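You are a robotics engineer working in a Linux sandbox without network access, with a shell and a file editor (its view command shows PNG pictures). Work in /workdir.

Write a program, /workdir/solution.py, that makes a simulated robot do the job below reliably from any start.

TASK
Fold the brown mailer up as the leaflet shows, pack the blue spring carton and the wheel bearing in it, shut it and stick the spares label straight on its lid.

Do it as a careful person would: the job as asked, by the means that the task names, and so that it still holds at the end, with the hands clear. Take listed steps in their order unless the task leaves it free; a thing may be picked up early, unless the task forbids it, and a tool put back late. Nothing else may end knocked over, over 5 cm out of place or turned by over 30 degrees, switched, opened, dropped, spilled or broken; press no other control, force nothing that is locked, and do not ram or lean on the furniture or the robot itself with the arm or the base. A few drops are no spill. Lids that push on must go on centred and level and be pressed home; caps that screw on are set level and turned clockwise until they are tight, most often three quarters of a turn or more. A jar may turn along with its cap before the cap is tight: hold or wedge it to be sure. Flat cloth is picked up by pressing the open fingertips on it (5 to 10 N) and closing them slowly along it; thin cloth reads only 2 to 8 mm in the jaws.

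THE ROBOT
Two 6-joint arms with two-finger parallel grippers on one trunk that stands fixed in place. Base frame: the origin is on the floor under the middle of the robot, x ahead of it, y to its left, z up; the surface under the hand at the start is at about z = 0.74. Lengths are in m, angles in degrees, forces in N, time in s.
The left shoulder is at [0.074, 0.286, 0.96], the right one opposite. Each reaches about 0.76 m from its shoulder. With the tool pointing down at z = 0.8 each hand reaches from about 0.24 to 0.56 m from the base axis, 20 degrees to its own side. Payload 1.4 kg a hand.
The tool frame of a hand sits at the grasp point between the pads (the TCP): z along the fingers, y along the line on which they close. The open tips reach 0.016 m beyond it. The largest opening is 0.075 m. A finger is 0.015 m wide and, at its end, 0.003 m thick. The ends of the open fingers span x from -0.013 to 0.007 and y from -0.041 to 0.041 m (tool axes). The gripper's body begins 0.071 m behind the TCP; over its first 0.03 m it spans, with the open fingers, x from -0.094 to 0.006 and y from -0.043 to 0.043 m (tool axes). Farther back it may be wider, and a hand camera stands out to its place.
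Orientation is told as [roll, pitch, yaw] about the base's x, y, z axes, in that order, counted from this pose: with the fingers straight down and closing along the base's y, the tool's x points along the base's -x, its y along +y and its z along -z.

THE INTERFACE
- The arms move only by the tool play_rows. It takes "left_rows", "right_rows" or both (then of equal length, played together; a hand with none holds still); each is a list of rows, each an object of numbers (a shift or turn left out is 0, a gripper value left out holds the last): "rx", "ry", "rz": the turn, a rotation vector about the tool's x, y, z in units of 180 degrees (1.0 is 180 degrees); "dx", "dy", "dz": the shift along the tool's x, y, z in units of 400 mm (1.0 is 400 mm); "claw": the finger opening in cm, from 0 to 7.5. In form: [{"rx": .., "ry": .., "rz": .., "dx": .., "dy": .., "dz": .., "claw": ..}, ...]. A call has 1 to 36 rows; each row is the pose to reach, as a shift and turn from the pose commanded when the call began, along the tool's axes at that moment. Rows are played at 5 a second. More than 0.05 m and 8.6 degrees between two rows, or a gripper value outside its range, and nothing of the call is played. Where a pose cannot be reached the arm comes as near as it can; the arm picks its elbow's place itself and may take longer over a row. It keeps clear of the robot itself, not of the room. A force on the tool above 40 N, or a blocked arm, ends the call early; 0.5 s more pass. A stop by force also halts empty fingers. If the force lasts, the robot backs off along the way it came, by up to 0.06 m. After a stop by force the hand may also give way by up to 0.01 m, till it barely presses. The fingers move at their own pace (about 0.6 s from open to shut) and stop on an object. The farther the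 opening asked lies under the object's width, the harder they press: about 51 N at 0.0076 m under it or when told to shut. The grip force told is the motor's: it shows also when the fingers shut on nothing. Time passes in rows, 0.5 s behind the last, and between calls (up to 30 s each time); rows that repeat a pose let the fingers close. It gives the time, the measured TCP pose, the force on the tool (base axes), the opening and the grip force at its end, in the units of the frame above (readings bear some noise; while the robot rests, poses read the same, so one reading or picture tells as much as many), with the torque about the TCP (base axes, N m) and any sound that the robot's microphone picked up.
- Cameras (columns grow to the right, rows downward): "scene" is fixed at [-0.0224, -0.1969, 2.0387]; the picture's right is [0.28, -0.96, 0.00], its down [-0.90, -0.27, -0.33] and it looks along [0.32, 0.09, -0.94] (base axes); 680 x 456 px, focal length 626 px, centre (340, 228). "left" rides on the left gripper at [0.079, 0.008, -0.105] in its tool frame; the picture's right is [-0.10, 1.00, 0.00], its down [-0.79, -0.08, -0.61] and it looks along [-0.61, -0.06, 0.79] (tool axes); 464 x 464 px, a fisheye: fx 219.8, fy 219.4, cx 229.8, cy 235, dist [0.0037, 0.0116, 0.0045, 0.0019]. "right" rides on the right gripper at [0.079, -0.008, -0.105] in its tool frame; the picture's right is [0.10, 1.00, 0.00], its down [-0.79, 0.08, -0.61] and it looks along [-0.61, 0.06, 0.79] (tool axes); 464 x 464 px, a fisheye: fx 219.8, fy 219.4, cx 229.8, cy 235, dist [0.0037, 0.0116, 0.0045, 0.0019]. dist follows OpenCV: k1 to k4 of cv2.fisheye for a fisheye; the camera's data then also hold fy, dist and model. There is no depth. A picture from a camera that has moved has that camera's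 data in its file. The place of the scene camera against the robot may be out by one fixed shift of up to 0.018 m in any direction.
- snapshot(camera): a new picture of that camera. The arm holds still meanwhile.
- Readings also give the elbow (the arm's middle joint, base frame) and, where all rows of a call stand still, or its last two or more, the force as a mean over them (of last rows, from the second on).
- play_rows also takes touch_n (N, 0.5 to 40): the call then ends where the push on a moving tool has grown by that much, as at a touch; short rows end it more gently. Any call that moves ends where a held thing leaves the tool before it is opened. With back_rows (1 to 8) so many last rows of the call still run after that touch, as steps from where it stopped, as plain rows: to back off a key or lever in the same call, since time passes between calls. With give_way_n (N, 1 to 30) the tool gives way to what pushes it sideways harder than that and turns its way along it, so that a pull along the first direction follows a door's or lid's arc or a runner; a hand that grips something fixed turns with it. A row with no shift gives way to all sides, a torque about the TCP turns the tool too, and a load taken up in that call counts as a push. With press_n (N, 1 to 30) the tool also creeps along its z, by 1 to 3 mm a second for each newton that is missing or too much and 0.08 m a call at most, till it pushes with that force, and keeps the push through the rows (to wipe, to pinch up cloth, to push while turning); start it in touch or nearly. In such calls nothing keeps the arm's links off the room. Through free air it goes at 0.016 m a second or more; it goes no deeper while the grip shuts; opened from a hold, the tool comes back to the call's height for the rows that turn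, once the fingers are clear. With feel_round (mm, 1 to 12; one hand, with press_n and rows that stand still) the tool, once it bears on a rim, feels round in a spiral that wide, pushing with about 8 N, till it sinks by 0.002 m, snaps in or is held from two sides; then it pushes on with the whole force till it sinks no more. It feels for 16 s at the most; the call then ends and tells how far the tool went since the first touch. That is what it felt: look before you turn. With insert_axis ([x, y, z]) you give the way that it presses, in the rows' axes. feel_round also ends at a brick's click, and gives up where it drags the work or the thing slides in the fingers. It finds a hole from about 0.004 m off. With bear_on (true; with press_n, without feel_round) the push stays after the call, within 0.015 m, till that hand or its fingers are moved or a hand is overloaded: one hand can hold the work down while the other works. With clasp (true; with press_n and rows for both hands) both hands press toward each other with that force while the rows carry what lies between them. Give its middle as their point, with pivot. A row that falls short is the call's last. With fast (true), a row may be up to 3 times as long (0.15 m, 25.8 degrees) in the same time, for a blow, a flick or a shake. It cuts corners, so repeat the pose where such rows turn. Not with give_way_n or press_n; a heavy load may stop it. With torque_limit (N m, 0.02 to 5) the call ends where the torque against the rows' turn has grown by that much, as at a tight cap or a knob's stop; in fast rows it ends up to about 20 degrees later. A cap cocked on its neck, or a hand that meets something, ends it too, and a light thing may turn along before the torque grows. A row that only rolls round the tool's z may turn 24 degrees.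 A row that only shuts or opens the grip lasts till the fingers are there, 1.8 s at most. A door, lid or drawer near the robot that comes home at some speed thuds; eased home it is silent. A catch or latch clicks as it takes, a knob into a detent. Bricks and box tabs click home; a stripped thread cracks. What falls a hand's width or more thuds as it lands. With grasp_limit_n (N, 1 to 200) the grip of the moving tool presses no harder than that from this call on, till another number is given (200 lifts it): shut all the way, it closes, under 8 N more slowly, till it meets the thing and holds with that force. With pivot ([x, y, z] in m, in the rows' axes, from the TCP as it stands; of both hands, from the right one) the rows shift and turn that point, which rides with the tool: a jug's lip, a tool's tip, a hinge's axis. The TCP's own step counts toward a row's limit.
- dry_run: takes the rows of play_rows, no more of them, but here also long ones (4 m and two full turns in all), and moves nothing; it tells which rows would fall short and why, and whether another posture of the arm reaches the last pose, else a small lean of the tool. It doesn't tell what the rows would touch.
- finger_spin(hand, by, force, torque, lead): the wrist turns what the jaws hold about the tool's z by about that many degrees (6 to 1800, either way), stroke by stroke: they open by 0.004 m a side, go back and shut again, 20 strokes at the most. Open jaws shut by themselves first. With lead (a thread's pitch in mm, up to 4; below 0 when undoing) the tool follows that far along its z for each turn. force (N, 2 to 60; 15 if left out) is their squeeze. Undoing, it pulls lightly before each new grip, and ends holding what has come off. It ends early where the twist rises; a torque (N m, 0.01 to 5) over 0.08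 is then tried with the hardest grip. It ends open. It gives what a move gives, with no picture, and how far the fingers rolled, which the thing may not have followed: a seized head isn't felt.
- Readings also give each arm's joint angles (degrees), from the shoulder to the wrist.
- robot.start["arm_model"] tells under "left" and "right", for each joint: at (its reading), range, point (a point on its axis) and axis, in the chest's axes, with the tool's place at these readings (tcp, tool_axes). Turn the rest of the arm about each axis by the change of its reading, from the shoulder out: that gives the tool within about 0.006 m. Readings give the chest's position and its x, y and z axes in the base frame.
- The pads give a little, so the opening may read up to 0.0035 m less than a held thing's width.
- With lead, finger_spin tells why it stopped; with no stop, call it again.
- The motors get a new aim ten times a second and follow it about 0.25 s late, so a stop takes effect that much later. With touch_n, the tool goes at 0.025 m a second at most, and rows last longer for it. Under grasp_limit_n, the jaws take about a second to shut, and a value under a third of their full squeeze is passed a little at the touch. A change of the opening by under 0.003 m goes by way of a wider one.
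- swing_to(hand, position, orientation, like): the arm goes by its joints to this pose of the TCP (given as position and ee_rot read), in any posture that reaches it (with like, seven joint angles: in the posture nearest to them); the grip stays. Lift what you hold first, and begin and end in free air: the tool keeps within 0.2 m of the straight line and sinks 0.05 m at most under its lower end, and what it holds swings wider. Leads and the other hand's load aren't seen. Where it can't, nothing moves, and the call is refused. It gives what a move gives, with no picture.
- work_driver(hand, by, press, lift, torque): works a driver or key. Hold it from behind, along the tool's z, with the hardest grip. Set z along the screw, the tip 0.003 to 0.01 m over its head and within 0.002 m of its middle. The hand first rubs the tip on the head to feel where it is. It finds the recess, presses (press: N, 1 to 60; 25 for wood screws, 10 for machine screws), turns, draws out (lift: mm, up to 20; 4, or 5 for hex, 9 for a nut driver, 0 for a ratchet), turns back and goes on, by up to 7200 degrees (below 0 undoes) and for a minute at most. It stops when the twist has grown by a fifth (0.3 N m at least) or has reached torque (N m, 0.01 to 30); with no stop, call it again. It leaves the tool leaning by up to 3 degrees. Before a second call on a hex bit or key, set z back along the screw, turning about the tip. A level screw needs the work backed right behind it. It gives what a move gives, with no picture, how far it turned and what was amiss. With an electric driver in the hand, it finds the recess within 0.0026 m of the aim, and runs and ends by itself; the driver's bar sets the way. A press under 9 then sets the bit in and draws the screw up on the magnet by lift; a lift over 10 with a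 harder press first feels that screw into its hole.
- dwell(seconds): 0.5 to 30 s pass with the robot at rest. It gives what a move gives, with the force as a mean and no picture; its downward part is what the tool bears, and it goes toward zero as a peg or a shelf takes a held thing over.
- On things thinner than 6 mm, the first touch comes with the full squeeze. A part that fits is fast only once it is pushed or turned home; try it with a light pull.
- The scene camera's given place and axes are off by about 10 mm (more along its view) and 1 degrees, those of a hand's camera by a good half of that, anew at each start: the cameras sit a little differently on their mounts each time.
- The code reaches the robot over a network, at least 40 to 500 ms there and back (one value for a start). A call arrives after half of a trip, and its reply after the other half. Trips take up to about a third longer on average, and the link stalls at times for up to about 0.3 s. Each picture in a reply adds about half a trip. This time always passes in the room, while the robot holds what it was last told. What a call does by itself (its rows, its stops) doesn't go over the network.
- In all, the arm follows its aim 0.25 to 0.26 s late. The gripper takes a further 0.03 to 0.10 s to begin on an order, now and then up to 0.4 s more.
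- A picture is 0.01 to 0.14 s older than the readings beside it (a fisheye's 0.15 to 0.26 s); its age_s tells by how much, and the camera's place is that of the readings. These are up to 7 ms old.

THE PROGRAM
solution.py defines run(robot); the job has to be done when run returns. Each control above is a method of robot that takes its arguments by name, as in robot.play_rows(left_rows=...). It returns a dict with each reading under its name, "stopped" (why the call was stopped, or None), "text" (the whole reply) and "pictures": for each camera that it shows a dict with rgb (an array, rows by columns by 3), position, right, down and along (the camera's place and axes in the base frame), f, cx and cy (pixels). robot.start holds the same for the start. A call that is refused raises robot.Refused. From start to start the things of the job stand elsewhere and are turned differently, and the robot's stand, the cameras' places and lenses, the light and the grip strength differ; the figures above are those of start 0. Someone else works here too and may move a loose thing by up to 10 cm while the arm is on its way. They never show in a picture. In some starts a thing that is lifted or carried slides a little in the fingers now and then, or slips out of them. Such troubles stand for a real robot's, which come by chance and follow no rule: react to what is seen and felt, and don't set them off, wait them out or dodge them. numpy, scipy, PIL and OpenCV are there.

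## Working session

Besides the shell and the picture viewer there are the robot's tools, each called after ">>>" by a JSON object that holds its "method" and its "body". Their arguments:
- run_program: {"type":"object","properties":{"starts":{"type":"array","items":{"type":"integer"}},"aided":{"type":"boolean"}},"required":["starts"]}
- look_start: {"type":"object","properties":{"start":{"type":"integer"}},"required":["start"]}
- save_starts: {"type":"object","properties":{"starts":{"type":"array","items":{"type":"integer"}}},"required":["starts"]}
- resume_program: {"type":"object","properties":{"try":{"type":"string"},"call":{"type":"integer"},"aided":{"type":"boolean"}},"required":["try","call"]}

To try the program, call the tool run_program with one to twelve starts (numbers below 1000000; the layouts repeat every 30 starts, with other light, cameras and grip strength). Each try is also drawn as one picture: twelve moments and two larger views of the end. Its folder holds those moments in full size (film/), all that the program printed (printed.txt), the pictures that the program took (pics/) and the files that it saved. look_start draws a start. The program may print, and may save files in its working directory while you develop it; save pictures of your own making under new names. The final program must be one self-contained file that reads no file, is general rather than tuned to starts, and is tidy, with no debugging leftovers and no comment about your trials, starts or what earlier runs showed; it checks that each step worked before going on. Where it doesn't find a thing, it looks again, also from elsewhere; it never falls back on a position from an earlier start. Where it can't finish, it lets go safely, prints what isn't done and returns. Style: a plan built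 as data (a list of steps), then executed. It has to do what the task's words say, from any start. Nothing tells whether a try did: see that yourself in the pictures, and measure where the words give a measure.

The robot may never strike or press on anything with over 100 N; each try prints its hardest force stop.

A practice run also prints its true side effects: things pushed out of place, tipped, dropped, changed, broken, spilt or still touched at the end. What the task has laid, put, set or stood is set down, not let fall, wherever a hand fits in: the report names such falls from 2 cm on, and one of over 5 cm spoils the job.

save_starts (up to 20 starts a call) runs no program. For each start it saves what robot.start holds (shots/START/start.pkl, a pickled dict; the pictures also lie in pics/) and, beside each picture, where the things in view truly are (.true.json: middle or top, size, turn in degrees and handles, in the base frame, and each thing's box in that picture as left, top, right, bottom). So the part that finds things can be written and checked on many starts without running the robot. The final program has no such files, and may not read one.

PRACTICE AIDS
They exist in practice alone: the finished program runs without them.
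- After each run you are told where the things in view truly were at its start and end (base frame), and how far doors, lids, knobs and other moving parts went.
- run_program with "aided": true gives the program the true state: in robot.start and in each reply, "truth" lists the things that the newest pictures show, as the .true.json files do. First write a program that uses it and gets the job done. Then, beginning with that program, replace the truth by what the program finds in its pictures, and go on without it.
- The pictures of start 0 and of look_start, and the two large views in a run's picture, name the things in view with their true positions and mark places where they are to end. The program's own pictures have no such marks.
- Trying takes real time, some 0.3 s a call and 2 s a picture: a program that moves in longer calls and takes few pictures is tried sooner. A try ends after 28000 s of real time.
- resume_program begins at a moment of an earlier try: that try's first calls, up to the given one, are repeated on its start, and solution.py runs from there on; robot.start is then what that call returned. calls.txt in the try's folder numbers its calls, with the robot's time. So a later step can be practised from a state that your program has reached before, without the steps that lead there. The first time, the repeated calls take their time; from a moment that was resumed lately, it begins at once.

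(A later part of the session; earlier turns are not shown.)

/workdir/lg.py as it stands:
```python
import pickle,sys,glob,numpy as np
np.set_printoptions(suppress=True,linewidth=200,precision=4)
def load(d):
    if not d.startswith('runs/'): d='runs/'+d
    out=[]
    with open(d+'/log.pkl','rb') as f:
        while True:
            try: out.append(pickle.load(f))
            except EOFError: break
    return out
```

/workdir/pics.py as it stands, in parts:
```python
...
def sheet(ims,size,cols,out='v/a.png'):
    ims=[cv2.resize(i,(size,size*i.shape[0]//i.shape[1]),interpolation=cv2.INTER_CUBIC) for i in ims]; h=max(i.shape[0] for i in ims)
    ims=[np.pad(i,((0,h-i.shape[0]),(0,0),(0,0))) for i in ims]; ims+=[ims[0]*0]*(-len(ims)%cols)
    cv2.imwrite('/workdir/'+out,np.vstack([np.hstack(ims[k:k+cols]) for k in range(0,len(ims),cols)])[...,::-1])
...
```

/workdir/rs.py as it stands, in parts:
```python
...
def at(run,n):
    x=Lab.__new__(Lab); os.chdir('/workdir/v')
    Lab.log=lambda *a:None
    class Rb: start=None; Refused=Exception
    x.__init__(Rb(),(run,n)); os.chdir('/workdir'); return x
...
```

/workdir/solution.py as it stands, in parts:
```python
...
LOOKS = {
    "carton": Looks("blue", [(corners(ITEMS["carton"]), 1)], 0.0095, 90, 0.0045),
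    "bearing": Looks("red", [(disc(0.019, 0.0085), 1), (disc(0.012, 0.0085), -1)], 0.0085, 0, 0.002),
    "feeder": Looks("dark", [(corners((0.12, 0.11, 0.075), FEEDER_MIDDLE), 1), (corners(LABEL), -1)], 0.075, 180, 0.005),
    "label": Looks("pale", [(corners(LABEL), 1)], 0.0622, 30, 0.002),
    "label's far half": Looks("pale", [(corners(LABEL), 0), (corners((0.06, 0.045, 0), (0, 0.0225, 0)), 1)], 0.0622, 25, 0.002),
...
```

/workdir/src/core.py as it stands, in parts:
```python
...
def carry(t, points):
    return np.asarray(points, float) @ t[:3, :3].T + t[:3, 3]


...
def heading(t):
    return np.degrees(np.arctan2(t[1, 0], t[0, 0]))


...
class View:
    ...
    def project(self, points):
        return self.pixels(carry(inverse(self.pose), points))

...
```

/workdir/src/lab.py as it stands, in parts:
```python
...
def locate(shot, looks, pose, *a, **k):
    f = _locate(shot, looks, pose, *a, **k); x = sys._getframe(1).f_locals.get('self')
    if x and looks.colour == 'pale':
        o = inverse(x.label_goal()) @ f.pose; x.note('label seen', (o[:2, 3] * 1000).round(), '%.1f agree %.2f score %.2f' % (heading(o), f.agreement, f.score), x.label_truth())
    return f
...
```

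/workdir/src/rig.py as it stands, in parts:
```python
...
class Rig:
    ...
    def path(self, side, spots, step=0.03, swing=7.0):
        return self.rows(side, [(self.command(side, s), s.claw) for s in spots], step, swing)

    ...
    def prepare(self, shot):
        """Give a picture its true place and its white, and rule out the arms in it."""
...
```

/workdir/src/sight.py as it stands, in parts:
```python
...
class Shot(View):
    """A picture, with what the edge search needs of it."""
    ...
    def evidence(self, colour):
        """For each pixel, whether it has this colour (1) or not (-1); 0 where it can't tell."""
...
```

```bash
cd /workdir && cat src/rig.py src/plan.py src/main.py
```

```text
# ---------------------------------------------------------- moving the hands

class Spot:
    """Where a hand is to be, what it pushes with there, how far it is open, and how the mailer then is."""

    def __init__(self, pose, point=(0, 0, TIP), force=(0, 0, 0), claw=None, box=None, folds=None, touch=()):
        self.pose, self.point, self.force = pose, np.asarray(point, float), np.asarray(force, float)
        self.claw, self.box, self.folds, self.touch = claw, box, folds or {}, touch


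def other(side):
    return SIDES[1 - SIDES.index(side)]


class Rig:
    """The two arms and the cameras, commanded in true places."""

    def __init__(self, robot):
        self.robot, self.reply = robot, robot.start
        self.world = World(robot.start)
        self.aim = {s: self.joints(s) for s in SIDES}
        self.things, self.clicks, self.lid_rest = {}, 0, 0.0
        self.whites = {camera: np.full(3, 255.0) for camera in robot.start["pictures"]}
        self.holder = self.held_box = self.load = self.station = self.label = None
        self.finished, self.places = set(), {}

    def joints(self, side):
        return self.world.chains[side].solve(tool_reading(self.reply, side))

    def tool(self, side):
        return self.world.true_tool(side, self.joints(side))

    def gap(self, side):
        return self.reply[side + "_finger_gap"]

    def squeeze(self, side):
        return self.reply[side + "_gripper_force"]

    def command(self, side, spot, q=None):
        """Joint aims that put the hand on the spot, leaning into the spot's force."""
        q = self.world.readings_for(side, spot.pose) if q is None else q
        wrench = np.r_[spot.force, np.cross(spot.pose[:3, :3] @ spot.point, spot.force)]
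        return q + np.degrees(self.world.chains[side].jacobian(q)[1].T @ wrench / STIFFNESS)

    def balls(self, side, q=None, gap=None, aim=None):
        """An arm's balls where they truly are, and where the robot's own guard takes them to be."""
        chain, gap = self.world.chains[side], self.gap(side) if gap is None else gap
        q, aim = (self.joints(side), self.aim[side]) if q is None else (q, q if aim is None else aim)
        return arm_balls(chain, q, self.world.true_tool(side, q), gap), arm_balls(chain, aim, chain.forward(aim), gap)

    def room(self, balls, mate, panels, touch=None):
        """The least distance from an arm to anything else, and to what.

        At work (touch names the panels that the fingers may meet) the table and the fingers need less of it.
        """
        centres = balls[0]
        card, table = BLANK.distances(panels, centres) - RADII, centres[:, 2] - RADII - TABLE
        if touch is not None:
            lying = panels[:, 2, 2] > 0.995
            card += 0.012 * (lying[:, None] | IS_FINGER)
            card[np.outer(lying | [name in touch for name in BLANK.names], IS_FINGER)] = 1.0
            table = table[~IS_FINGER] + 0.012
        gaps = dict(zip(BLANK.names, card.min(1)), table=table.min(), trunk=min((trunk_distance(c) - RADII)[:-4].min() for c in balls))
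        gaps.update({b.name: (b.distance(centres) - RADII + 0.012 * IS_FINGER * (b.name in (touch or ()))).min()
                     for b in self.things.values()})
        if mate is not None:
            gaps["other arm"] = min((cdist(own, others) - radii[:, None] - radii).min()
                                    for own, others, radii in zip(balls, mate, (RADII + 0.002, WIDE_RADII)))
        return min((gap, name) for name, gap in gaps.items())

    def reach(self, side, spot):
        """How well the joints allow a spot, a degree counting as 2 mm, and what limits it."""
        chain, q = self.world.chains[side], self.world.readings_for(side, spot.pose)
        aim = self.command(side, spot, q) if spot.force.any() else q
        slack = np.minimum(chain.slack(q), chain.slack(aim)) - (0, 0, 12, 0, 10, 0)
        stretch = min(chain.spare(q), chain.spare(aim)) - 0.007
        return min((slack.min() * 0.002, f"joint {slack.argmin() + 1}"), (stretch, "full stretch")), q, aim

    def margin(self, side, spots, mate=None, least=-1.0):
        """How well a hand can work at these spots (m of room), and what limits it; gives up below least."""
        worst, gap, chain, postures = (1.0, ""), 0.03, self.world.chains[side], []
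        for spot in spots:
            limit, q, aim = self.reach(side, spot)
            worst = min(worst, limit)
            postures.append((q, aim))
            if worst[0] < least:
                return worst
        for spot, (q, aim) in zip(spots, postures):
            gap = gap if spot.claw is None else spot.claw
            panels = self.world.supposing(spot.box, spot.folds)
            worst = min(worst, self.room(self.balls(side, q, gap, aim), mate, panels, spot.touch),
                        ((0.115 - apart(chain.forward(q), chain.forward(aim))[0]) / 2, "softness"))
            if worst[0] < least:
                break
        return worst

    def rows(self, side, aims, step, swing, by_joints=False):
        """Rows through joint aims (each with its opening), at most step (m) and swing (degrees) apart."""
        chain, q, out = self.world.chains[side], self.aim[side], []
        for goal, claw in aims:
            goal = np.clip(goal, chain.limits[:, 0] + 1, chain.limits[:, 1] - 1)
            pose, end = chain.forward(q), chain.forward(goal)
            count = max(1, int(np.ceil(max(np.divide(apart(pose, end), (step, swing))))))
            while True:
                shares = np.arange(1, count + 1) / count
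                poses = [chain.forward(q + s * (goal - q)) if by_joints else blend(pose, end, s) for s in shares]
                if all(d < min(0.049, 1.2 * step) and a < 8.4 for d, a in map(apart, [pose] + poses, poses)):
                    break
                count += 1
            out += [(p, claw) for p in poses]
            q = goal
        return out

    def play(self, paths, rest=1, **options):
        """Play rows for one hand or both; tells whether all of them were reached."""
        count = max(map(len, paths.values())) + rest
        paths = {s: rows + rows[-1:] * (count - len(rows)) for s, rows in paths.items()}
        for first in range(0, count, 36):
            call = {}
            for side, rows in paths.items():
                call[side + "_rows"] = []
                for pose, claw in rows[first:first + 36]:
                    change = inverse(self.world.chains[side].forward(self.aim[side])) @ pose
                    values = (*change[:3, 3] / 0.4, *rotvec(change[:3, :3]) / np.pi)
                    row = dict(zip(("dx", "dy", "dz", "rx", "ry", "rz"), map(float, values)))
                    call[side + "_rows"].append(row if claw is None else {**row, "claw": float(claw) * 100})
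            aims = {s: self.world.chains[s].solve(rows[first:first + 36][-1][0]) for s, rows in paths.items()}
            if not self.heed(self.robot.play_rows(**call, **options), aims):
                return False
        return True

    def heed(self, reply, aims):
        """Take in a reply. A stop makes both hands forget their aims, so the one that stood still gets its own back."""
        still = {s: q for s, q in self.aim.items() if s not in aims}
        short = [s for s in SIDES if reply["stopped"] or any(k.startswith(s + " hand out of reach") for k in reply)]
        self.reply, self.clicks = reply, self.clicks + reply.get("heard", "").count("click")
        self.aim.update({**aims, **{s: self.joints(s) for s in short}})
        if reply["stopped"] and len(still) == 1 and self.holder and self.holder.side in still:
            self.play({s: self.rows(s, [(q, None)], 0.02, 5) for s, q in still.items()}, 0)
        return not short

    def dwell(self, seconds):
        self.heed(self.robot.dwell(seconds=seconds), {})

    def path(self, side, spots, step=0.03, swing=7.0):
        return self.rows(side, [(self.command(side, s), s.claw) for s in spots], step, swing)

    def move(self, side, spots, step=0.03, swing=7.0, rest=1, **options):
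        return self.play({side: self.path(side, spots, step, swing)}, rest, **options)

    def trace(self, side, spots, lead=(0, 0, 0)):
        """Go through spots one by one, aiming ahead by a lead that grows with how far the hand falls short."""
        for spot in spots:
            ahead = copy(spot)
            ahead.pose = frame(None, lead) @ spot.pose
            self.move(side, [ahead], 0.006, 3, 2)
            lead = np.clip(lead + 0.6 * (carry(spot.pose, spot.point) - carry(self.tool(side), spot.point)), -0.01, 0.01)
        return lead

    def route(self, side, goal, gap, clear):
        """Joint postures that lead a hand through free air to the goal, or None."""
        chain, start = self.world.chains[side], self.joints(side)
        mate, panels = self.balls(other(side)), self.world.panels()

        def room(q):
            return self.room(self.balls(side, q, gap), mate, panels)[0]

        ends = [(chain.forward(q), room(q)) for q in (start, goal)]

        def free(a, b):
            for share in np.linspace(0, 1, int(np.abs(b - a).max() / 3) + 2)[1:]:
                q = a + share * (b - a)
                need = min(clear, *(r - 0.002 + 0.25 * apart(pose, chain.forward(q))[0] for pose, r in ends))
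                if room(q) < need:
                    return False
            return True

        def lifted(q, lift, draw, aside=0.0):
            pose = chain.forward(q)
            q = chain.solve(frame(None, (0, -SIGN[side] * aside, lift) - draw * pose[:3, 2]) @ pose)
            return np.clip(q, chain.limits[:, 0] + 4, chain.limits[:, 1] - 4)

        if free(start, goal):
            return [goal]
        ways = [*product((0.0, 0.04, 0.09, 0.16, 0.24), (0.0, 0.05, 0.11)), (0.0, 0.0, 0.1), (0.04, 0.0, 0.1)]
        outs = [q for q in (lifted(start, *w) for w in ways) if free(start, q)]
        ins = [q for q in (lifted(goal, *w) for w in ways) if free(q, goal)]
        home = chain.solve(parking(side))
        for via in ([], [lifted((start + home) / 2, 0.1, 0)], [home]):
            for legs in sorted(([a, *via, b] for a in outs for b in ins),
                               key=lambda legs: np.abs(np.diff([start, *legs, goal], axis=0)).sum())[:60]:
                if all(map(free, legs, legs[1:])):
                    return legs + [goal]
        return None

    def travel(self, side, spot, rest=2, **options):
        """Take a hand to a spot through free air."""
        gap = max(self.gap(side), spot.claw or 0)
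        for clear in (0.03, 0.014, 0.005):
            legs = self.route(side, self.command(side, spot), gap, clear)
            if legs:
                return self.play({side: self.rows(side, [(q, spot.claw) for q in legs], 0.04, 8.0, True)}, rest, **options)
        return False

    def shoot(self, camera):
        shot = Shot(self.robot.snapshot(camera=camera)["pictures"][camera], camera, self.world)
        self.world.arrive(shot)
        return self.prepare(shot)

    def prepare(self, shot):
        """Give a picture its true place and its white, and rule out the arms in it."""
        shot.pose = self.world.camera(shot)
        for side in SIDES:
            chain, (centres, _) = self.world.chains[side], self.balls(side)
            shot.hide(centres, RADII + (0.001 if side == shot.camera else 0.01))
            shot.hide(np.linspace(centres[-1], chain.points[1], 7), np.full(7, 0.055))
        if self.whites[shot.camera].max() > 240:
            self.whites[shot.camera] = min(self.whites[shot.camera], shot.table_colour(), key=np.sum)
        shot.balance(self.whites[shot.camera])
        return shot


def parking(side):
    return frame(attitude(-40 * SIGN[side], -15, 0), (0.33, -0.5 * SIGN[side], 0.96))


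# -------------------------------------------------------------------- the plan

Step = namedtuple("Step", "words action check panels", defaults=[()])
TRIES = 4

ASIDE = [Step(f"get the {name} out of the way", (Job.put_aside, name), (Job.is_aside, name)) for name in ITEMS]
PRESENT = Step("bring the mailer to where it can be shut", (Job.present_for_packing,), (Job.is_at, "packing"))


def folding(words, action, panel, angle, *others):
    """A step that is done once a panel stands at this angle at least."""
    return Step(words, action, (Job.stands, panel, angle), (panel, *others))


def side_stage(side):
    wall = f"{side} outer wall"
    return [Step(f"bring the {side} side within reach", (Job.present, side), (Job.is_at, side)),
            *(folding(f"fold the {side} {end} ear in", (Job.fold_ear, side, end), f"{side} {end} ear", 75) for end in ("front", "back")),
            folding(f"crease the {side} side", (Job.crease_side, side), wall, 12),
            Step(f"roll the {side} wall over the ears", (Job.roll_side, side), (Job.is_rolled, side), [wall]),
            Step(f"click the {side} wall's tabs home", (Job.latch_side, side), (Job.is_finished, side), [wall])]


# Each stage is a list of steps. After a mishap its steps are gone through again, and those whose check holds are skipped.
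PLAN = [
    [Step("find the things", (Job.survey,), (Job.has_station,))],
    [*ASIDE,
     Step("push the blank within reach", (Job.push_blank,), (Job.within_reach,)),
     Step("pick the tuck flap up", (Job.pick_up, "tuck flap", "left"), (Job.has_handle,), ["tuck flap"]),
     Step("draw the blank to where there is room", (Job.drag,), (Job.is_at_station,), ["tuck flap"]),
     folding("pick the front wall up", (Job.pick_up, "front wall", *SIDES), "front wall", RAISED),
     folding("stand the front wall up", (Job.raise_front,), "front wall", 80),
     folding("stand the back wall up", (Job.raise_back,), "back wall", 73, "lid", "tuck flap")],
    [*ASIDE, *side_stage("right")],
    side_stage("left"),
    [PRESENT,
     *(Step(f"pack the {name}", (Job.pack, name), (Job.is_packed, name)) for name in ITEMS),
     Step("see that both lie in the mailer", (Job.inspect_contents,), (Job.is_finished, "carton"))],
    [PRESENT,
     folding("fold the lid's left wing in", (Job.fold_wing, "left"), "left lid wing", 84),
     folding("bend the tuck flap", (Job.bend_flap,), "tuck flap", 42),
     folding("fold the lid's right wing in", (Job.fold_wing, "right"), "right lid wing", 84)],
    [folding("shut the lid", (Job.shut,), "lid", 84, "tuck flap")],
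    [Step("take the label", (Job.take_label,), (Job.has_label,)),
     Step("lay the label on the lid", (Job.lay_label,), (Job.is_finished, "label")),
     Step("press the label down", (Job.press_label,), (Job.is_finished, "pressing")),
     Step("see that the label sits straight", (Job.inspect_label,), (Job.is_finished, "inspection"))],
]


def perform(job, step):
    """Do a step unless it is done; once more if it didn't take."""
    (action, *arguments), (check, *conditions) = step.action, step.check
    for _ in range(2):
        if check(job, *conditions):
            return
        print(step.words)
        action(job, *arguments)
    if not check(job, *conditions):
        raise Fail("it didn't take")


def complete(job, stage):
    """Work through a stage, beginning anew after a mishap; gives the steps that are left undone."""
    left, mishaps = stage, []
    while mishaps.count(left[0]) < TRIES and len(mishaps) < 3 * TRIES:
        try:
            if mishaps:
                job.recover(left[0].panels)
            for number, step in enumerate(stage):
                left = stage[number:]
                perform(job, step)
            return []
        except (Fail, job.robot.Refused) as trouble:
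            print(f"Trouble while trying to {left[0].words}: {trouble}")
            mishaps.append(left[0])
    return left


def execute(job, plan):
    for number, stage in enumerate(plan):
        left = complete(job, stage)
        if left:
            with suppress(Fail, job.robot.Refused):
                job.clear_hands()
            print("Not done:", "; ".join(step.words for step in chain(left, *plan[number + 1:])))
            return
    print("The mailer is packed, shut and labelled.")


def run(robot):
    execute(Job(robot), PLAN)
```

```bash
cd /workdir && cat src/close.py
```

```text
# ---------------------------------------------- packing, shutting and labelling

PACKING_PLACES = [(x, y, yaw) for y in (0.03, 0.01, 0.055) for x in (0.425, 0.41, 0.44) for yaw in (-87, -83, -91)]
SHUTTING, PROPPING = Stance("right", "back wall", -1, -38, 0), Stance("left", "back wall", -1, 39, -10)
WING_BEND = 170.0
DABS = ((-8, 24), (0, 2), (0, -17), (0, -36), (-20, -36), (20, -36), (20, 36), (-20, 36))
LABEL_LEANS = ((54, 52), (46, 52), (46, 44), (54, 44), (54, 36), (36, 52), (36, 44), (36, 36))
DAB_YAWS = {"left": (-20, -45, 10), "right": (195, 220, 165)}
SHUT = {"back wall": 90, "lid": 90, "tuck flap": 88, "left lid wing": 90, "right lid wing": 90}

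LabelWay = namedtuple("LabelWay", "stance take lay yaw")


def lid_hold(side, lag):
    """The tuck flap taken from one side, which leaves the other side's wing free."""
    return Stance(side, "tuck flap", SIGN[side], 56, 52, lag)


def packed_pose(box, name, yaw, across):
    """Where an item lies in the mailer, when the hand that has it in this grip points toward the lid."""
    return box @ frame(turn(UP, 90 - yaw), (across, 0.005, CARD + ITEMS[name][2] / 2))


class Job(Tray):
    """Filling the mailer, shutting it and sticking the label on."""

    def closing_margin(self, box, least):
        """The room for all that follows the side walls, with the mailer at this place."""
        def wing(side):
            stance = lid_hold(other(side), 33 if side == "left" else settled(FLAP_BEND))
            spots = [holding(box, stance, 6), handle(box, stance, back=55, claw=56)]
            spots = spots + self.flap_path(box, stance)[-1:] if side == "left" else assuming(spots, {"left lid wing": UPRIGHT})
            return self.worst(least, lambda: self.margin(stance.side, spots, None, least), lambda: self.wing_way(box, side, stance, least)[1])

        wings = {f"{side} lid wing": UPRIGHT for side in SIDES}
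        shutting = assuming([straddling(box, SHUTTING, *state) for state in ((86, 2, 52, 56, 100, 18), (89, 27, 80, 56, 100), (90, 38, 88), (90, 70, 110))]
                            + [on_lid(box, SHUTTING, 90, 90, 66, 0, 8)], wings)
        propping = assuming([backing(box, PROPPING, 22, 45), backing(box, PROPPING, 14, 0, 8)], shutting[1].folds)
        packing = [Spot(packed_pose(box, name, 0, PACKED[name]) @ grip_on(name, 0, PACK_PITCH), claw=0.047, box=box) for name in ITEMS]
        return self.worst(least, lambda: self.fits([box]), lambda: (self.on_table(box[:3, 3]) - 0.06, "table's edge"),
                          lambda: min(self.reach("left", spot)[0] for spot in packing),
                          lambda: self.margin("right", [holding(box, HOLDS["left"], 6), *shutting], None, least),
                          lambda: self.margin("left", propping, self.balls_at("right", shutting[1]), least),
                          lambda: wing("left"), lambda: wing("right"), lambda: self.label_way(box, least)[1])

    def present_for_packing(self):
        with self.without(*ITEMS):
            goal = need(self.choose([placed(*p) for p in PACKING_PLACES], self.closing_margin, 0.008, -0.008),
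                        "there is no room to shut the mailer")
        self.hold(HOLDS["left"])
        self.shift_box(goal)
        self.let_go()
        self.park("right")
        self.places["packing"] = goal

    def is_packed(self, name):
        """Whether an item lies on the mailer's floor, clear of where the wings and the tuck flap go."""
        outline = carry(inverse(self.world.box()) @ self.things[name].pose, LOOKS[name].parts[0][0])
        return (np.abs(outline[:, :2] - (0, 0.004)) < (0.069, 0.054)).all()

    def pack(self, name):
        def goal(height=0.0):
            return raised(packed_pose(self.world.box(), name, grip[0], across), height)

        def clearance(across):
            middle = packed_pose(box, name, 0, across)[None, :3, 3]
            return min([0.036] + [self.things[item].distance(middle)[0] for item in inside])

        box, inside = self.world.box(), [item for item in ITEMS if item != name and self.is_packed(item)]
        across = max((PACKED[name], -PACKED[name], 0.04, -0.04), key=clearance)
        with self.without(*inside):
            grip = self.grip_for(name, (PACK_PITCH,), lambda yaw: [packed_pose(box, name, yaw, across)])
        if grip is None:
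            self.move_aside(name)
            return
        outside = (np.abs(carry(inverse(box), self.things[name].pose[:3, 3])[:2]) > (0.09, 0.056)).any()
        self.park("right")
        self.take(name, grip_on(name, *grip))
        if outside:
            self.bring(frame(None, box[:3, :3] @ (-0.16 - across, -0.035, 0)) @ goal(CARRY_HEIGHT))
            self.move("left", [self.shifted("left", 74 - CARRY_HEIGHT), Spot(frame(None, -0.04 * box[:3, 1]) @ goal(74) @ self.load.grip)], rest=2)
            self.check_load()
            self.look("left")
            self.move("left", [Spot(goal(70) @ self.load.grip)], 0.015, rest=0)
        self.set_down(goal())
        self.move("left", [self.shifted("left", 25), Spot(frame(None, -0.04 * box[:3, 1]) @ goal(85) @ grip_on(name, *grip))], 0.015)
        self.things[name] = Block(name, goal())
        if not self.see(name, self.look("left")):
            self.search(name)

    def inspect_contents(self):
        """See from above that both items lie in the mailer; from then on they go with it."""
        self.park("left")
        shot = self.look("scene")
        for name in ITEMS:
            self.see(name, shot)
            if not self.is_packed(name):
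                raise Fail(f"the {name} isn't in the mailer")
        self.finished.update(ITEMS)
        self.things = {name: thing for name, thing in self.things.items() if name not in ITEMS}

    def wing_way(self, box, side, stance, least=-1.0):
        def judge(stick, least):
            return self.margin(side, self.sweep_path(box, f"{side} lid wing", stick, WING_BEND), mate, least)

        mate = self.balls_at(stance.side, holding(box, stance))
        return self.choose(STICKS["lid wing"], judge, 0.017, least), self.chosen

    def fold_wing(self, side):
        self.hold(lid_hold(other(side), self.world.fold("tuck flap")))
        self.sweep(side, f"{side} lid wing", self.wing_way(self.world.box(), side, self.holder)[0], WING_BEND, 2.6, 20)

    def flap_path(self, box, stance):
        return [handle(box, stance, UPRIGHT, (0, -6), lag, np.interp(lag, (40, FLAP_BEND), (0, -14))) for lag in steps(stance.lag, FLAP_BEND, 8)]

    def bend_flap(self):
        """Bend the tuck flap over, so that it stays about half way."""
        self.hold(lid_hold("right", self.world.fold("tuck flap")))
        self.park("left")
        self.move("right", self.flap_path(self.held_box, self.holder), 0.015, rest=4)
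        self.check_hold()
        self.holder = self.holder._replace(lag=settled(FLAP_BEND))
        self.move("right", [handle(self.held_box, self.holder, UPRIGHT, (0, -6), lid=8)], 0.015)
        self.let_go()
        self.inspect("right", "tuck flap")

    def lid_state(self):
        return [self.world.fold(name) for name in LID_PANELS]

    def touched_flap(self):
        """Where the right hand's front fingertip lies on the tuck flap: how far from its crease, and at which angle."""
        corner, along = lid_corner(*self.lid_state()[:2])
        _, y, z = 1000 * carry(inverse(self.world.box()) @ self.tool("right"), (0.004, self.gap("right") / 2, TIP))
        touch = (y - 56.5 + 1j * z - corner) / along
        return abs(touch), np.angle(touch, True) + 5

    def guide(self, lead, *states):
        """Take the lid and its tuck flap through these states with the right hand, and see where they have got to."""
        lead = self.trace("right", [straddling(self.world.box(), SHUTTING, *state, rest=self.lid_rest) for state in states], lead)
        self.expect({"back wall": states[-1][0]}, 2)
        self.expect({"lid": states[-1][1] - 2}, 5)
        self.expect({"tuck flap": self.touched_flap()[1]}, 6)
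        self.world.loosen_box(0.004, 1.5)
        shot = self.look("right", touching=True)
        self.expect({"tuck flap": self.touched_flap()[1]}, 3)
        self.fit(shot, True)
        if shot.fit.share < 0.6 or (self.touched_flap()[0] < 22 and not self.stands("tuck flap", 90)):
            self.give_up_lid("the tuck flap doesn't follow the finger")
        return lead

    def give_up_lid(self, trouble):
        """Leave the lid and its flap to spring back."""
        self.expect({"lid": max(settled(self.world.fold("lid") + 8), self.lid_rest), "tuck flap": 52}, 8)
        raise Fail(trouble)

    def shut(self):
        """Lower the lid with one fingertip on it and one on its tuck flap, curling the flap in behind the front wall."""
        if self.holder:
            self.let_go()
        self.park("left")
        self.find_mailer()
        ajar = self.stands("lid", 25)
        if ajar:
            self.prop_back()
        self.arrive("right", lambda: straddling(self.world.box(), SHUTTING, *self.lid_state(), 56, 100, 18))
        _, self.lid_rest, flap = state = self.lid_state()
        lead = self.trace("right", [straddling(self.world.box(), SHUTTING, *state, 56, 100, off, self.lid_rest) for off in (10, 6)])
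        lids = np.clip(self.lid_rest * np.array([1.4, 1.62, 1.7, 1.68, 1.52]), (7, 14, 27, 38, 46), (58, 62, 63, 62, 57))
        lead = self.guide(lead, (*state, 56, 100, 2), *((89, lid, max(bent, flap), 56, 100) for lid, bent in zip(lids, (62, 72, 80))))
        if not ajar:
            self.prop_back()
        lead, lid = self.guide(lead, (90, lids[3], 88)), lids[4]
        lead, flap = self.guide(lead, (90, lid, 97)), 110
        for _ in range(12):
            lead = self.guide(lead, (90, lid - 1, flap), (90, lid + 1, flap))
            curled = self.stands("tuck flap", 106)
            if curled and self.stands("lid", 68):
                return self.press_lid(lead)
            flap = min(flap + 4 * (not self.stands("tuck flap", 109)) - 5 * self.stands("tuck flap", 120), 124)
            lid = min(lid + (8 if lid < 60 else 5), 76) if curled else min(lid, 52)
        self.give_up_lid("the tuck flap doesn't curl in")

    def prop_back(self):
        """Stand the left hand behind the mailer, so that it can't slide away."""
        self.arrive("left", lambda: backing(self.world.box(), PROPPING, 22, 45))
        box = self.world.box()
        self.move("left", [backing(box, PROPPING, 12, 14)], 0.012, rest=0)
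        lead = self.trace("left", [backing(box, PROPPING, 0, 11)] * 3)
        self.trace("left", [backing(box, PROPPING, 0, 0, 8)], lead * (0.5, 0.5, 0))

    def press_lid(self, lead):
        """Let the tuck flap go and press the lid home with the back fingertip."""
        box = self.world.box()
        ways = ((72, 110, 50), (76, 100, 58), (82, 92, 64), (88, 90, 66))
        self.trace("right", [on_lid(box, SHUTTING, *way, 0, 3.5) for way in ways], lead * UP)
        self.move("right", [on_lid(box, SHUTTING, 90, 90, 66, 0, 8)], 0.006, 3, 4)
        self.move("right", [on_lid(box, SHUTTING, 90, 90, 66), on_lid(box, SHUTTING, 90, 95, 66, 75)], 0.012, rest=2)
        self.move("left", [backing(box, PROPPING), backing(box, PROPPING, 12, 12), backing(box, PROPPING, 22, 70)], 0.015)
        self.expect({"back wall": 90, "lid": 90, "tuck flap": 88}, 3)
        self.world.loosen_box(0.005, 1.5)
        self.inspect("right", "lid")
        for side in SIDES:
            self.park(side)
        if self.inspect("scene", "lid").fit.share < 0.82:
            self.give_up_lid("the mailer doesn't look shut")

    def label_way(self, box, least=0.002):
        """How one hand can both take the label and lay it on the mailer, and how the other one dabs it."""
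        def on_box(spots):
            for spot in spots:
                spot.box = box
            return assuming(spots, SHUT)

        @cache
        def taking(stance, lean):
            return (1.0, "") if self.label else self.margin(stance.side, Tab(self.things["feeder"].pose, stance).taking(lean), None, least)

        @cache
        def laying(stance, lean):
            return self.margin(stance.side, on_box(Tab(goal, stance).laying(lean)), None, least)

        def judge(way, least):
            side = way.stance.side
            dabs = on_box([dabbing(goal, way.yaw, *DABS[0], height, 5 * (height == 0)) for height in (0, 25)])
            lying = on_box(Tab(goal, way.stance).laying(way.lay))[2:]
            return self.worst(least, lambda: (0.001 if way.stance.along else 1.0, "corner grip"),
                              lambda: taking(way.stance, way.take), lambda: laying(way.stance, way.lay),
                              lambda: self.margin(other(side), dabs, self.balls_at(side, lying[0]), least),
                              lambda: self.margin(side, lying[1:], self.balls_at(other(side), dabs[0]), least))

        goal = box @ frame(None, LABEL_PLACE)
        stances = [self.label] if self.label else [*self.stances("label", (0, 15, -15, 30, -30, 45, -45, 60, -60), sides=SIDES[::-1]),
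                                                   *self.stances("label", (58, 65, 72), (20,)), *self.stances("label", (-58, -65), (-20,))]
        ways = [LabelWay(stance, *leans, yaw) for leans in LABEL_LEANS for stance in stances for yaw in DAB_YAWS[other(stance.side)]]
        return self.choose(ways, judge, 0.008, least), self.chosen

    def label_goal(self):
        return self.world.box() @ frame(None, LABEL_PLACE)

    def has_label(self):
        return self.label is not None or "label" in self.finished

    def take_label(self):
        """Pinch the label's free end and pull it off the feeder."""
        def spots():
            return Tab(self.things["feeder"].pose, way.stance).taking(way.take)

        way = need(self.label_way(self.world.box(), -0.008)[0], "no hand can carry the label to the lid")
        side = way.stance.side
        self.park(other(side))
        self.arrive(side, lambda: spots()[0], "feeder")
        self.trace(side, spots()[2:3], self.trace(side, spots()[:2]))
        self.move(side, spots()[3:4], rest=5, grasp_limit_n=200)
        self.move(side, spots()[4:], 0.008)
        self.label = way.stance
        self.go(side, Tab(self.label_goal(), way.stance).laying(way.lay)[0])
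        shot = self.look("scene")
        if sample(shot.evidence("dark"), shot.project(carry(self.things["feeder"].pose, disc(0.02, 0)))[None]).mean() < -0.4:
            self.label = None

    def dab(self, side, yaw, place, stay=False):
        """Press the shut fingers on a point of the lid, given from the middle of the label's place."""
        def spot(height, press=0.0):
            return dabbing(self.label_goal(), yaw, *place, height, press)

        if apart(self.tool(side), spot(0).pose)[0] > 0.1:
            self.arrive(side, lambda: spot(35))
        self.move(side, [spot(14)], 0.012, rest=0)
        self.move(side, [spot(0), spot(0, 5)], 0.005, rest=2)
        if not stay:
            self.move(side, [spot(0), spot(14)], 0.012, rest=0)

    def lay_label(self):
        """Lay the label on the lid and pin it with the other hand; while it lies askew, peel it off and lay it anew."""
        def spots():
            return Tab(self.label_goal() @ correction, way.stance).laying(way.lay)

        way, correction = need(self.label_way(self.world.box(), -0.015)[0], "no hand can lay the label on the lid"), frame()
        side, mate = way.stance.side, other(way.stance.side)
        for attempt in range(3):
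            self.arrive(side, lambda: spots()[0])
            way_down = spots()
            self.trace(side, way_down[2:3], self.trace(side, way_down[1:2] * 3))
            found = locate(self.look("scene"), LOOKS["label's far half"], self.label_goal(), 0.025)
            if attempt == 2 or found.agreement < 0.7 or self.is_straight(found.pose):
                break
            correction = inverse(found.pose) @ self.label_goal() @ correction
            self.dab(mate, way.yaw, (SIGN[mate] * 45, 24), stay=True)
            self.move(side, way_down[1::-1], 0.006)
            self.move(mate, [self.shifted(mate, 30)], 0.012)
            self.park(mate)
            self.world.loosen_box(0.003, 1.5)
        self.dab(mate, way.yaw, DABS[0], stay=True)
        self.insist(side, way_down[3:4], rest=4)
        self.label = None
        self.finished.add("label")
        self.insist(side, way_down[4:], 0.006, rest=0)
        self.move(mate, [self.shifted(mate, 20)], 0.012, rest=0)
        self.park(side)
        self.world.loosen_box(0.003, 1.5)

    def is_straight(self, label):
        off = inverse(self.label_goal()) @ label
        return np.less(np.abs((*off[:2, 3], heading(off))), (0.011, 0.007, 4.5)).all()

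    def press_label(self):
        """Dab the whole label down, from its middle outward."""
        def judge(way, least):
            return self.margin(way[0], [dabbing(self.label_goal(), way[1], *place, 0, 5) for place in DABS], None, least)

        self.look("scene")
        sides = sorted(SIDES, key=lambda side: apart(self.tool(side), self.label_goal())[0])
        side, yaw = self.choose([(side, yaw) for side in sides for yaw in DAB_YAWS[side]], judge, 0.012, -1)
        self.park(other(side))
        for place in DABS[1:]:
            self.dab(side, yaw, place)
        self.move(side, [self.shifted(side, 30)])
        self.park(side)
        self.finished.add("pressing")

    def inspect_label(self):
        found = locate(self.look("scene"), LOOKS["label"], self.label_goal(), 0.03)
        if found.agreement > 0.7 and self.is_straight(found.pose):
            self.finished.add("inspection")
```

```bash
cd /workdir && cat pics.py rs.py; python pics.py 600 3 064_start32 292 295 300
```

```text
"""python pics.py run size cols n[:x0,y0,x1,y1]... -> v/a.png (pictures by call number)"""
import sys,cv2,numpy as np
from lg import load
def sheet(ims,size,cols,out='v/a.png'):
    ims=[cv2.resize(i,(size,size*i.shape[0]//i.shape[1]),interpolation=cv2.INTER_CUBIC) for i in ims]; h=max(i.shape[0] for i in ims)
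    ims=[np.pad(i,((0,h-i.shape[0]),(0,0),(0,0))) for i in ims]; ims+=[ims[0]*0]*(-len(ims)%cols)
    cv2.imwrite('/workdir/'+out,np.vstack([np.hstack(ims[k:k+cols]) for k in range(0,len(ims),cols)])[...,::-1])
if __name__=='__main__':
    size,cols=int(sys.argv[1]),int(sys.argv[2]); ims=[]
    for a in sys.argv[3:]:
        if 'start' in a: L={d['n']:d for d in load(a) if d.get('pictures')}; continue
        n,*c=a.split(':'); im=np.array(list(L[int(n)]['pictures'].values())[0]['rgb'])
        if c: x0,y0,x1,y1=map(int,c[0].split(',')); im=im[y0:y1,x0:x1].copy()
        cv2.putText(im,n,(2,12),0,.4,(255,255,0)); ims.append(im)
    sheet(ims,size,cols)
"""Restore the rig at a call of a run: x=at(run,n)"""
from env import *
exec(compile(open('/workdir/src/lab.py').read().split('def run(')[0],'lab','exec'))
def at(run,n):
    x=Lab.__new__(Lab); os.chdir('/workdir/v')
    Lab.log=lambda *a:None
    class Rb: start=None; Refused=Exception
    x.__init__(Rb(),(run,n)); os.chdir('/workdir'); return x
def near(x,side,k=4):
    c,r=x.balls(side)[0],RADII; d=BLANK.distances(x.world.panels(),c)-r; b=inverse(x.world.box())
    for i in np.argsort(d.min(1))[:k]:
        j=d[i].argmin(); loc=HAND_CENTRES[j]*1000 if j<len(HAND_CENTRES) else 'arm%d'%j
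        print('  ',BLANK.names[i],'%.0f'%(d[i,j]*1000),'ball',loc,'at',(carry(b,c[j])*1000).round())
```

View /workdir/v/a.png

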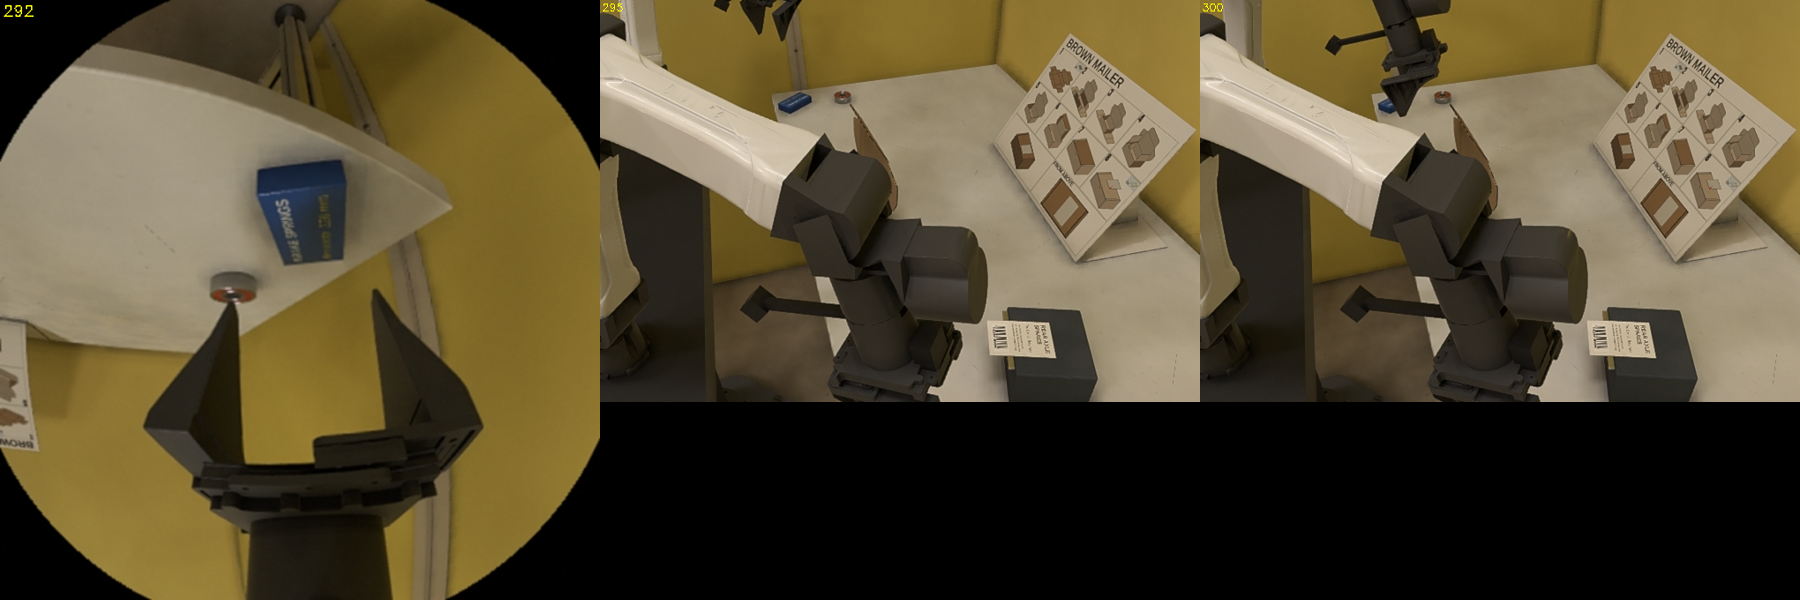

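```bash
cd /workdir && grep -nE "^ *(28[0-9]|29[0-9]|30[0-9])" runs/064_start32/notes.txt | cut -c1-220 | head -50; grep -n "see " runs/064_start32/notes.txt | cut -c1-160 | head -30
```

```text
297:280 pinch_s L[-94 -18 6]g17/0F[-1 -1 0] liw=98
298:281 roll_si L[-92 -5 14]g34/0F[1 0 -2]
299:282 roll_si L[-90 -14 47]g34/0F[0 0 -1]
300:283 roll_si L[-88 -13 80]g34/0F[1 2 -1]
301:284 look l 122 0.98 4 [1 2 1] dbox -14 1 0.2
302:284 ## t669 click the left wall's tabs home
303:284 ## t669 bring the mailer to where it can be shut
304:284 chose present_for_packing (0.41 0.03 -87) 10 joint 4
305:285 shift_b R[124 -19 26]g9/28F[0 0 2] box 420 33 -86
306:286 hold_do R[85 -26 26]g9/27F[-1 1 6]
307:287 look s 124 0.98 2 dbox -15 1 -0.0
308:288 hold_do R[90 -21 27]g9/27F[-1 1 -1]
309:289 let_go R[88 -58 69]g36/0F[0 1 -1]
310:290 ## t689 pack the carton
311:290 chose grip_for (0 -35.0) 18 left wall top
312:292 look l 0 0.00 0 LOST [0 0 0] dbox -15 2 -0.2
313:292 see carton l NO
314:292 ## t693 Trouble while trying to pack the carton: the carton isn't where it was
315:293 back_of L[-479 -32 105]g74/0F[0 1 -1] row=89 rwt=80 riw=99
316:295 look s 17 0.68 0 LOST dbox -15 2 -0.2
317:300 look s 15 0.71 0 LOST dbox -14 1 -0.1
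318:300 see carton s NO
319:300 see bearing s NO
320:300 see feeder s [-12. -1.] -1
321:300 see leaflet s (0.80 -0.00 -3)
322:300 ## t702 pack the carton
323:300 chose grip_for (0 -35.0) 18 left wall top
324:302 look l 0 0.00 0 LOST [0 0 0] dbox -14 1 -0.1
325:302 see carton l NO
326:302 ## t709 Trouble while trying to pack the carton: the carton isn't where it was
327:303 back_of L[-481 -25 108]g74/0F[0 1 0] l=-0
328:305 look s 13 0.76 0 LOST dbox -14 1 -0.1
7:16 see carton s NO
8:16 see carton l NO
9:16 see carton r NO
10:16 see carton l NO
11:16 see carton l [-8. 8.] 2
12:16 see bearing s [-6. 6.]
13:16 see feeder s [-5. 5.] -1
14:16 see leaflet s (0.81 -0.00 -4)
20:18 see carton l [-10. 4.] 0
30:28 see carton l [-19. 1.] -2
35:30 see bearing l [-9. 4.]
45:40 see bearing l [-16. 4.]
313:292 see carton l NO
318:300 see carton s NO
319:300 see bearing s NO
320:300 see feeder s [-12. -1.] -1
321:300 see leaflet s (0.80 -0.00 -3)
325:302 see carton l NO
330:310 see carton s NO
331:310 see bearing s NO
332:310 see feeder s [-12. -1.] -0
333:310 see leaflet s (0.80 -0.00 -3)
337:312 see carton l NO
342:320 see carton s NO
343:320 see bearing s NO
344:320 see feeder s [-12. -1.] -1
345:320 see leaflet s (0.80 -0.00 -3)
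349:322 see carton l NO
352:324 ## t745 Not done: pack the carton; pack the bearing; see that both lie in the mailer; bring the mailer to where it can be shut; fold the lid's left wing
```

```bash
cd /workdir && cat src/lab.py | head -80; cat > v/t60.py <<'E'
import sys; sys.path.insert(0,'/workdir')
from rs import *
import lg
run,n,name=sys.argv[1],int(sys.argv[2]),sys.argv[3]
x=at(run,n)
L={d['n']:d for d in lg.load(run) if d.get('pictures')}
cam,data=list(L[n]['pictures'].items())[0]
shot=Shot(data,cam,x.world); x.prepare(shot)
print('white',shot.white, 'thing',x.things[name].pose[:3,3],heading(x.things[name].pose))
f=locate(shot,LOOKS[name],x.things[name].pose,0.13)
print(f.pose[:3,3],heading(f.pose),f.score,f.agreement)
ev=shot.evidence(LOOKS[name].colour)
im=shot.rgb.copy(); e=np.repeat(((ev+1)*127).astype('u1')[...,None],3,2).copy()
for pose,c in ((x.things[name].pose,(255,0,0)),(f.pose,(0,255,0))):
  for pts,_ in LOOKS[name].parts:
    px=shot.project(carry(pose,pts))
    for I in (im,e): cv2.polylines(I,[cv2.convexHull(px.astype(np.int32))],True,c,1)
from pics import sheet
sheet([im,e],800,2)
E
python v/t60.py 064_start32 292 carton
```

```text
import os, pickle, re, sys
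START = int(re.search(r'start(\d+)', os.getcwd()).group(1)) if re.search(r'start(\d+)', os.getcwd()) else 0
V = START // 30
L, R = SIDES
TOE = (0.005, 0, TIP)
def cs(a): return np.cos(np.radians(a)), np.sin(np.radians(a))
def brief(o):
    if hasattr(o, 'shape'): return '(%.2f %.2f %.0f)' % (*o[:2, 3], heading(o)) if o.shape == (4, 4) else o
    return '(' + ' '.join(str(brief(k)) for k in o) + ')' if isinstance(o, tuple) else o
class Spy:
    def __init__(s, robot, lab): s.r, s.lab, s.start, s.Refused = robot, lab, robot.start, robot.Refused
    def __getattr__(s, name):
        def call(**kw):
            s.lab.save(); r = getattr(s.r, name)(**kw); s.lab.n += 1
            if name != 'dry_run': s.lab.log(name, r)
            if 'truth' in r: s.lab.truth = {t['name']: t for t in r['truth']}
            return r
        return call
class Lab(Job):
    def __init__(s, robot, resume=None):
        s.n = s.clicks = 0; s.truth = {}; s.held = set(); s.feed = False; s.strict = 0
        if resume:
            run, n = resume; d = '/workdir/runs/%s/' % run; f = open(d + 'states.pkl', 'rb'); s.first = pickle.load(open(d + 'log.pkl', 'rb'))
            while True:
                d = pickle.load(f)
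                if d['n'] == n: break
            s.world = World(s.first); s.world.__dict__.update({k: d[k] for k in ('x', 'cov', 'last_seen')})
            s.holder = d.get('holder') and Stance(*d['holder']); s.held_box = d.get('held_box'); s.aim, s.n, s.reply = d['aim'], d['n'], d['reply']; s.things = {k: Block(k, v[0]) for k, v in d['things'].items()}; s.__dict__.update({'finished': set(), 'places': {}, 'station': None, **d.get('more', {})}); s.load = d.get('load') and Load(*d['load']); s.label = d.get('label') and Stance(*d['label']); s.whites = {k: s.__dict__.get('whites', {}).get(k, np.full(3, 255.0)) for k in (*SIDES, 'scene')}
            s.truth = {t['name']: t for t in s.reply.get('truth', [])}; s.world.locked = {n for k in SIDES if k in s.finished for n in side_panels(k) + ['front wall']}
        else:
            super().__init__(robot); s.first = robot.start
            s.truth = {t['name']: t for t in robot.start.get('truth', [])}
        s.robot = Spy(robot, s); s.log('start', s.first)
    def save(s):
        w = s.world
        with open('states.pkl', 'ab') as f: pickle.dump(dict(more={k: v for k, v in s.__dict__.items() if k in ('whites', 'station', 'finished', 'places', 'clicks', 'stage')}, load=s.load and tuple(s.load), label=s.label and tuple(s.label), holder=s.holder and tuple(s.holder), held_box=s.held_box, x=w.x, cov=w.cov, last_seen=w.last_seen, aim=s.aim, n=s.n, reply={k: v for k, v in s.reply.items() if k != 'pictures'}, things={k: (b.pose, b.size) for k, b in s.things.items()}), f)
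        s.saved = 1
    def log(s, what, r):
        d = dict(r); d.update(what=what, n=s.n)
        with open('log.pkl', 'ab') as f: pickle.dump(d, f)
    def note(s, *a):
        with open('notes.txt', 'a') as f: print(' '.join(' '.join(map(str, (s.n, *a))).split()).replace('[ ', '['), file=f)
    def ang(s, name):
        t = s.truth.get('brown mailer ' + name)
        return t['now'] if t else s.world.fold(name)
    def true_box(s):
        m = s.truth.get('brown mailer')
        if not m: return None
        A, B = [0j], [complex(*m['centre'][:2])]
        for n, p in (('front wall', (0, -56.5)), ('back wall', (0, 56.5)), ('left outer wall', (-93.3, 0)), ('right outer wall', (93.3, 0))):
            t = s.truth.get('brown mailer ' + n)
            if t: A.append(complex(*p) / 1000); B.append(complex(*t['pivot'][:2]))
        A, B = np.array(A), np.array(B); z = ((B - B.mean()) * np.conj(A - A.mean())).sum() + 0.008 * np.exp(1j * np.radians(m['yaw'])); z /= abs(z); o = B.mean() - z * A.mean()
        return o.real, o.imag, np.degrees(np.angle(z))
    def take_truth(s, force=False):
        w = s.world; b = s.true_box()
        for n in BLANK.names[1:]:
            if 'brown mailer ' + n in s.truth: w.put_fold(n, s.ang(n), 0.3)
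        if b and (force or np.hypot(*(w.x[PART['box']][:2] - b[:2])) > 0.002 or abs(wrap(w.x[PART['box']][5] - b[2])) > 1): w.put_box(*b, 0.001, 0.4)
        for k, n in (('carton', 'blue spring carton'), ('bearing', 'wheel bearing')):
            if n in s.truth and k not in s.held: t = s.truth[n]; s.things[k] = Block(k, frame(turn(UP, t['yaw']), t['centre']))
    def heed(s, r, aims):
        for k in r:
            if 'reach' in k or 'stopped ' in k: s.note('!!', k[:10], r[k][:60])
        if r['stopped']: s.why = r['stopped']
        return super().heed(r, aims)
    def play(s, paths, rest=1, tag=None, **kw):
        s.why = s.why if sys._getframe(1).f_code.co_name == 'heed' else ''; ok = super().play(paths, rest, **kw)
        f = sys._getframe(1)
        while f.f_code.co_name in ('move', 'slow', 'both', 'insist'): f = f.f_back
        if f.f_code.co_name != 'travel': tag = tag or f.f_code.co_name[:7]
        if s.feed: s.take_truth()
        if tag or not ok: s.state(tag, list(paths))
        if not ok and s.strict > 1 and 'held thing' not in s.why: raise Fail('short')
        return ok
    def move(s, side, spots, *a, **kw):
        m = s.margin(side, spots, s.balls(other(side)))
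        if m[0] < 0.001: s.note('TIGHT', side[0], '%.0f' % (m[0] * 1000), m[1], sys._getframe(1).f_code.co_name)
white [172.2088 160.5402 138.0133] thing [0.3672 0.5315 0.7495] 34.96377419705866
[0.3617 0.5304 0.7495] 37.59003407535117 0.6890362 0.7739828
```

```bash
cd /workdir && ls shots | tr '\n' ' '; python - <<'E'
import pickle,glob,numpy as np,os
for d in sorted(glob.glob('shots/*'),key=lambda s:int(os.path.basename(s))):
    s=pickle.load(open(d+'/start.pkl','rb')); p=s['pictures']['scene']
    print(os.path.basename(d),np.round(p['position'],2),np.round(p['along'],2),round(p['f']),p['rgb'].shape[:2])
E
```

```text
0 1 10 11 12 13 14 15 16 17 18 19 2 20 21 22 23 24 25 26 27 28 29 3 4 5 6 7 8 9 0 [-0.02 -0.2   2.04] [ 0.32  0.09 -0.94] 626 (456, 680)
1 [0.13 0.3  1.75] [ 0.37 -0.24 -0.9 ] 527 (456, 680)
2 [0.29 0.19 1.77] [ 0.22 -0.22 -0.95] 415 (456, 680)
3 [0.09 0.21 1.77] [ 0.23 -0.1  -0.97] 384 (456, 680)
4 [0.31 0.26 1.79] [ 0.19 -0.21 -0.96] 390 (456, 680)
5 [0.16 0.2  1.73] [ 0.26 -0.15 -0.95] 518 (456, 680)
6 [-0.05 -0.04  2.13] [ 0.32  0.03 -0.95] 626 (456, 680)
7 [ 0.14 -0.06  1.72] [ 0.28 -0.04 -0.96] 517 (456, 680)
8 [0.08 0.06 2.08] [ 0.31 -0.03 -0.95] 626 (456, 680)
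9 [ 0.2  -0.15  1.79] [ 0.05  0.09 -0.99] 355 (456, 680)
10 [0.25 0.04 1.79] [ 0.16 -0.09 -0.98] 420 (456, 680)
11 [0.31 0.3  1.76] [ 0.17 -0.13 -0.98] 386 (456, 680)
12 [0.06 0.05 2.05] [ 0.31  0.02 -0.95] 626 (456, 680)
13 [ 0.23 -0.01  1.77] [ 0.06 -0.02 -1.  ] 405 (456, 680)
14 [ 0.18 -0.25  1.77] [ 0.26  0.21 -0.94] 335 (456, 680)
15 [ 0.2  -0.12  1.8 ] [ 0.2   0.13 -0.97] 458 (456, 680)
16 [ 0.24 -0.21  1.75] [ 0.2   0.23 -0.95] 435 (456, 680)
17 [0.04 0.19 1.82] [ 0.38 -0.18 -0.9 ] 626 (456, 680)
18 [0.22 0.25 1.78] [ 0.22 -0.15 -0.96] 485 (456, 680)
19 [0.26 0.29 1.78] [ 0.23 -0.37 -0.9 ] 449 (456, 680)
20 [-0.01  0.24  2.06] [ 0.36 -0.09 -0.93] 626 (456, 680)
21 [0.31 0.22 1.78] [ 0.15 -0.11 -0.98] 370 (456, 680)
22 [0.1  0.43 1.99] [ 0.25 -0.25 -0.94] 598 (456, 680)
23 [ 0.02 -0.07  2.11] [ 0.32  0.12 -0.94] 626 (456, 680)
24 [ 0.28 -0.01  1.86] [ 0.24 -0.07 -0.97] 504 (456, 680)
25 [ 0.04 -0.21  2.11] [ 0.3   0.14 -0.94] 626 (456, 680)
26 [0.15 0.19 2.09] [ 0.19 -0.13 -0.97] 626 (456, 680)
27 [0.37 0.03 1.76] [ 0.15  0.11 -0.98] 505 (456, 680)
28 [0.3  0.23 1.82] [ 0.23 -0.07 -0.97] 570 (456, 680)
29 [ 0.11 -0.32  2.05] [ 0.17  0.22 -0.96] 626 (456, 680)
```

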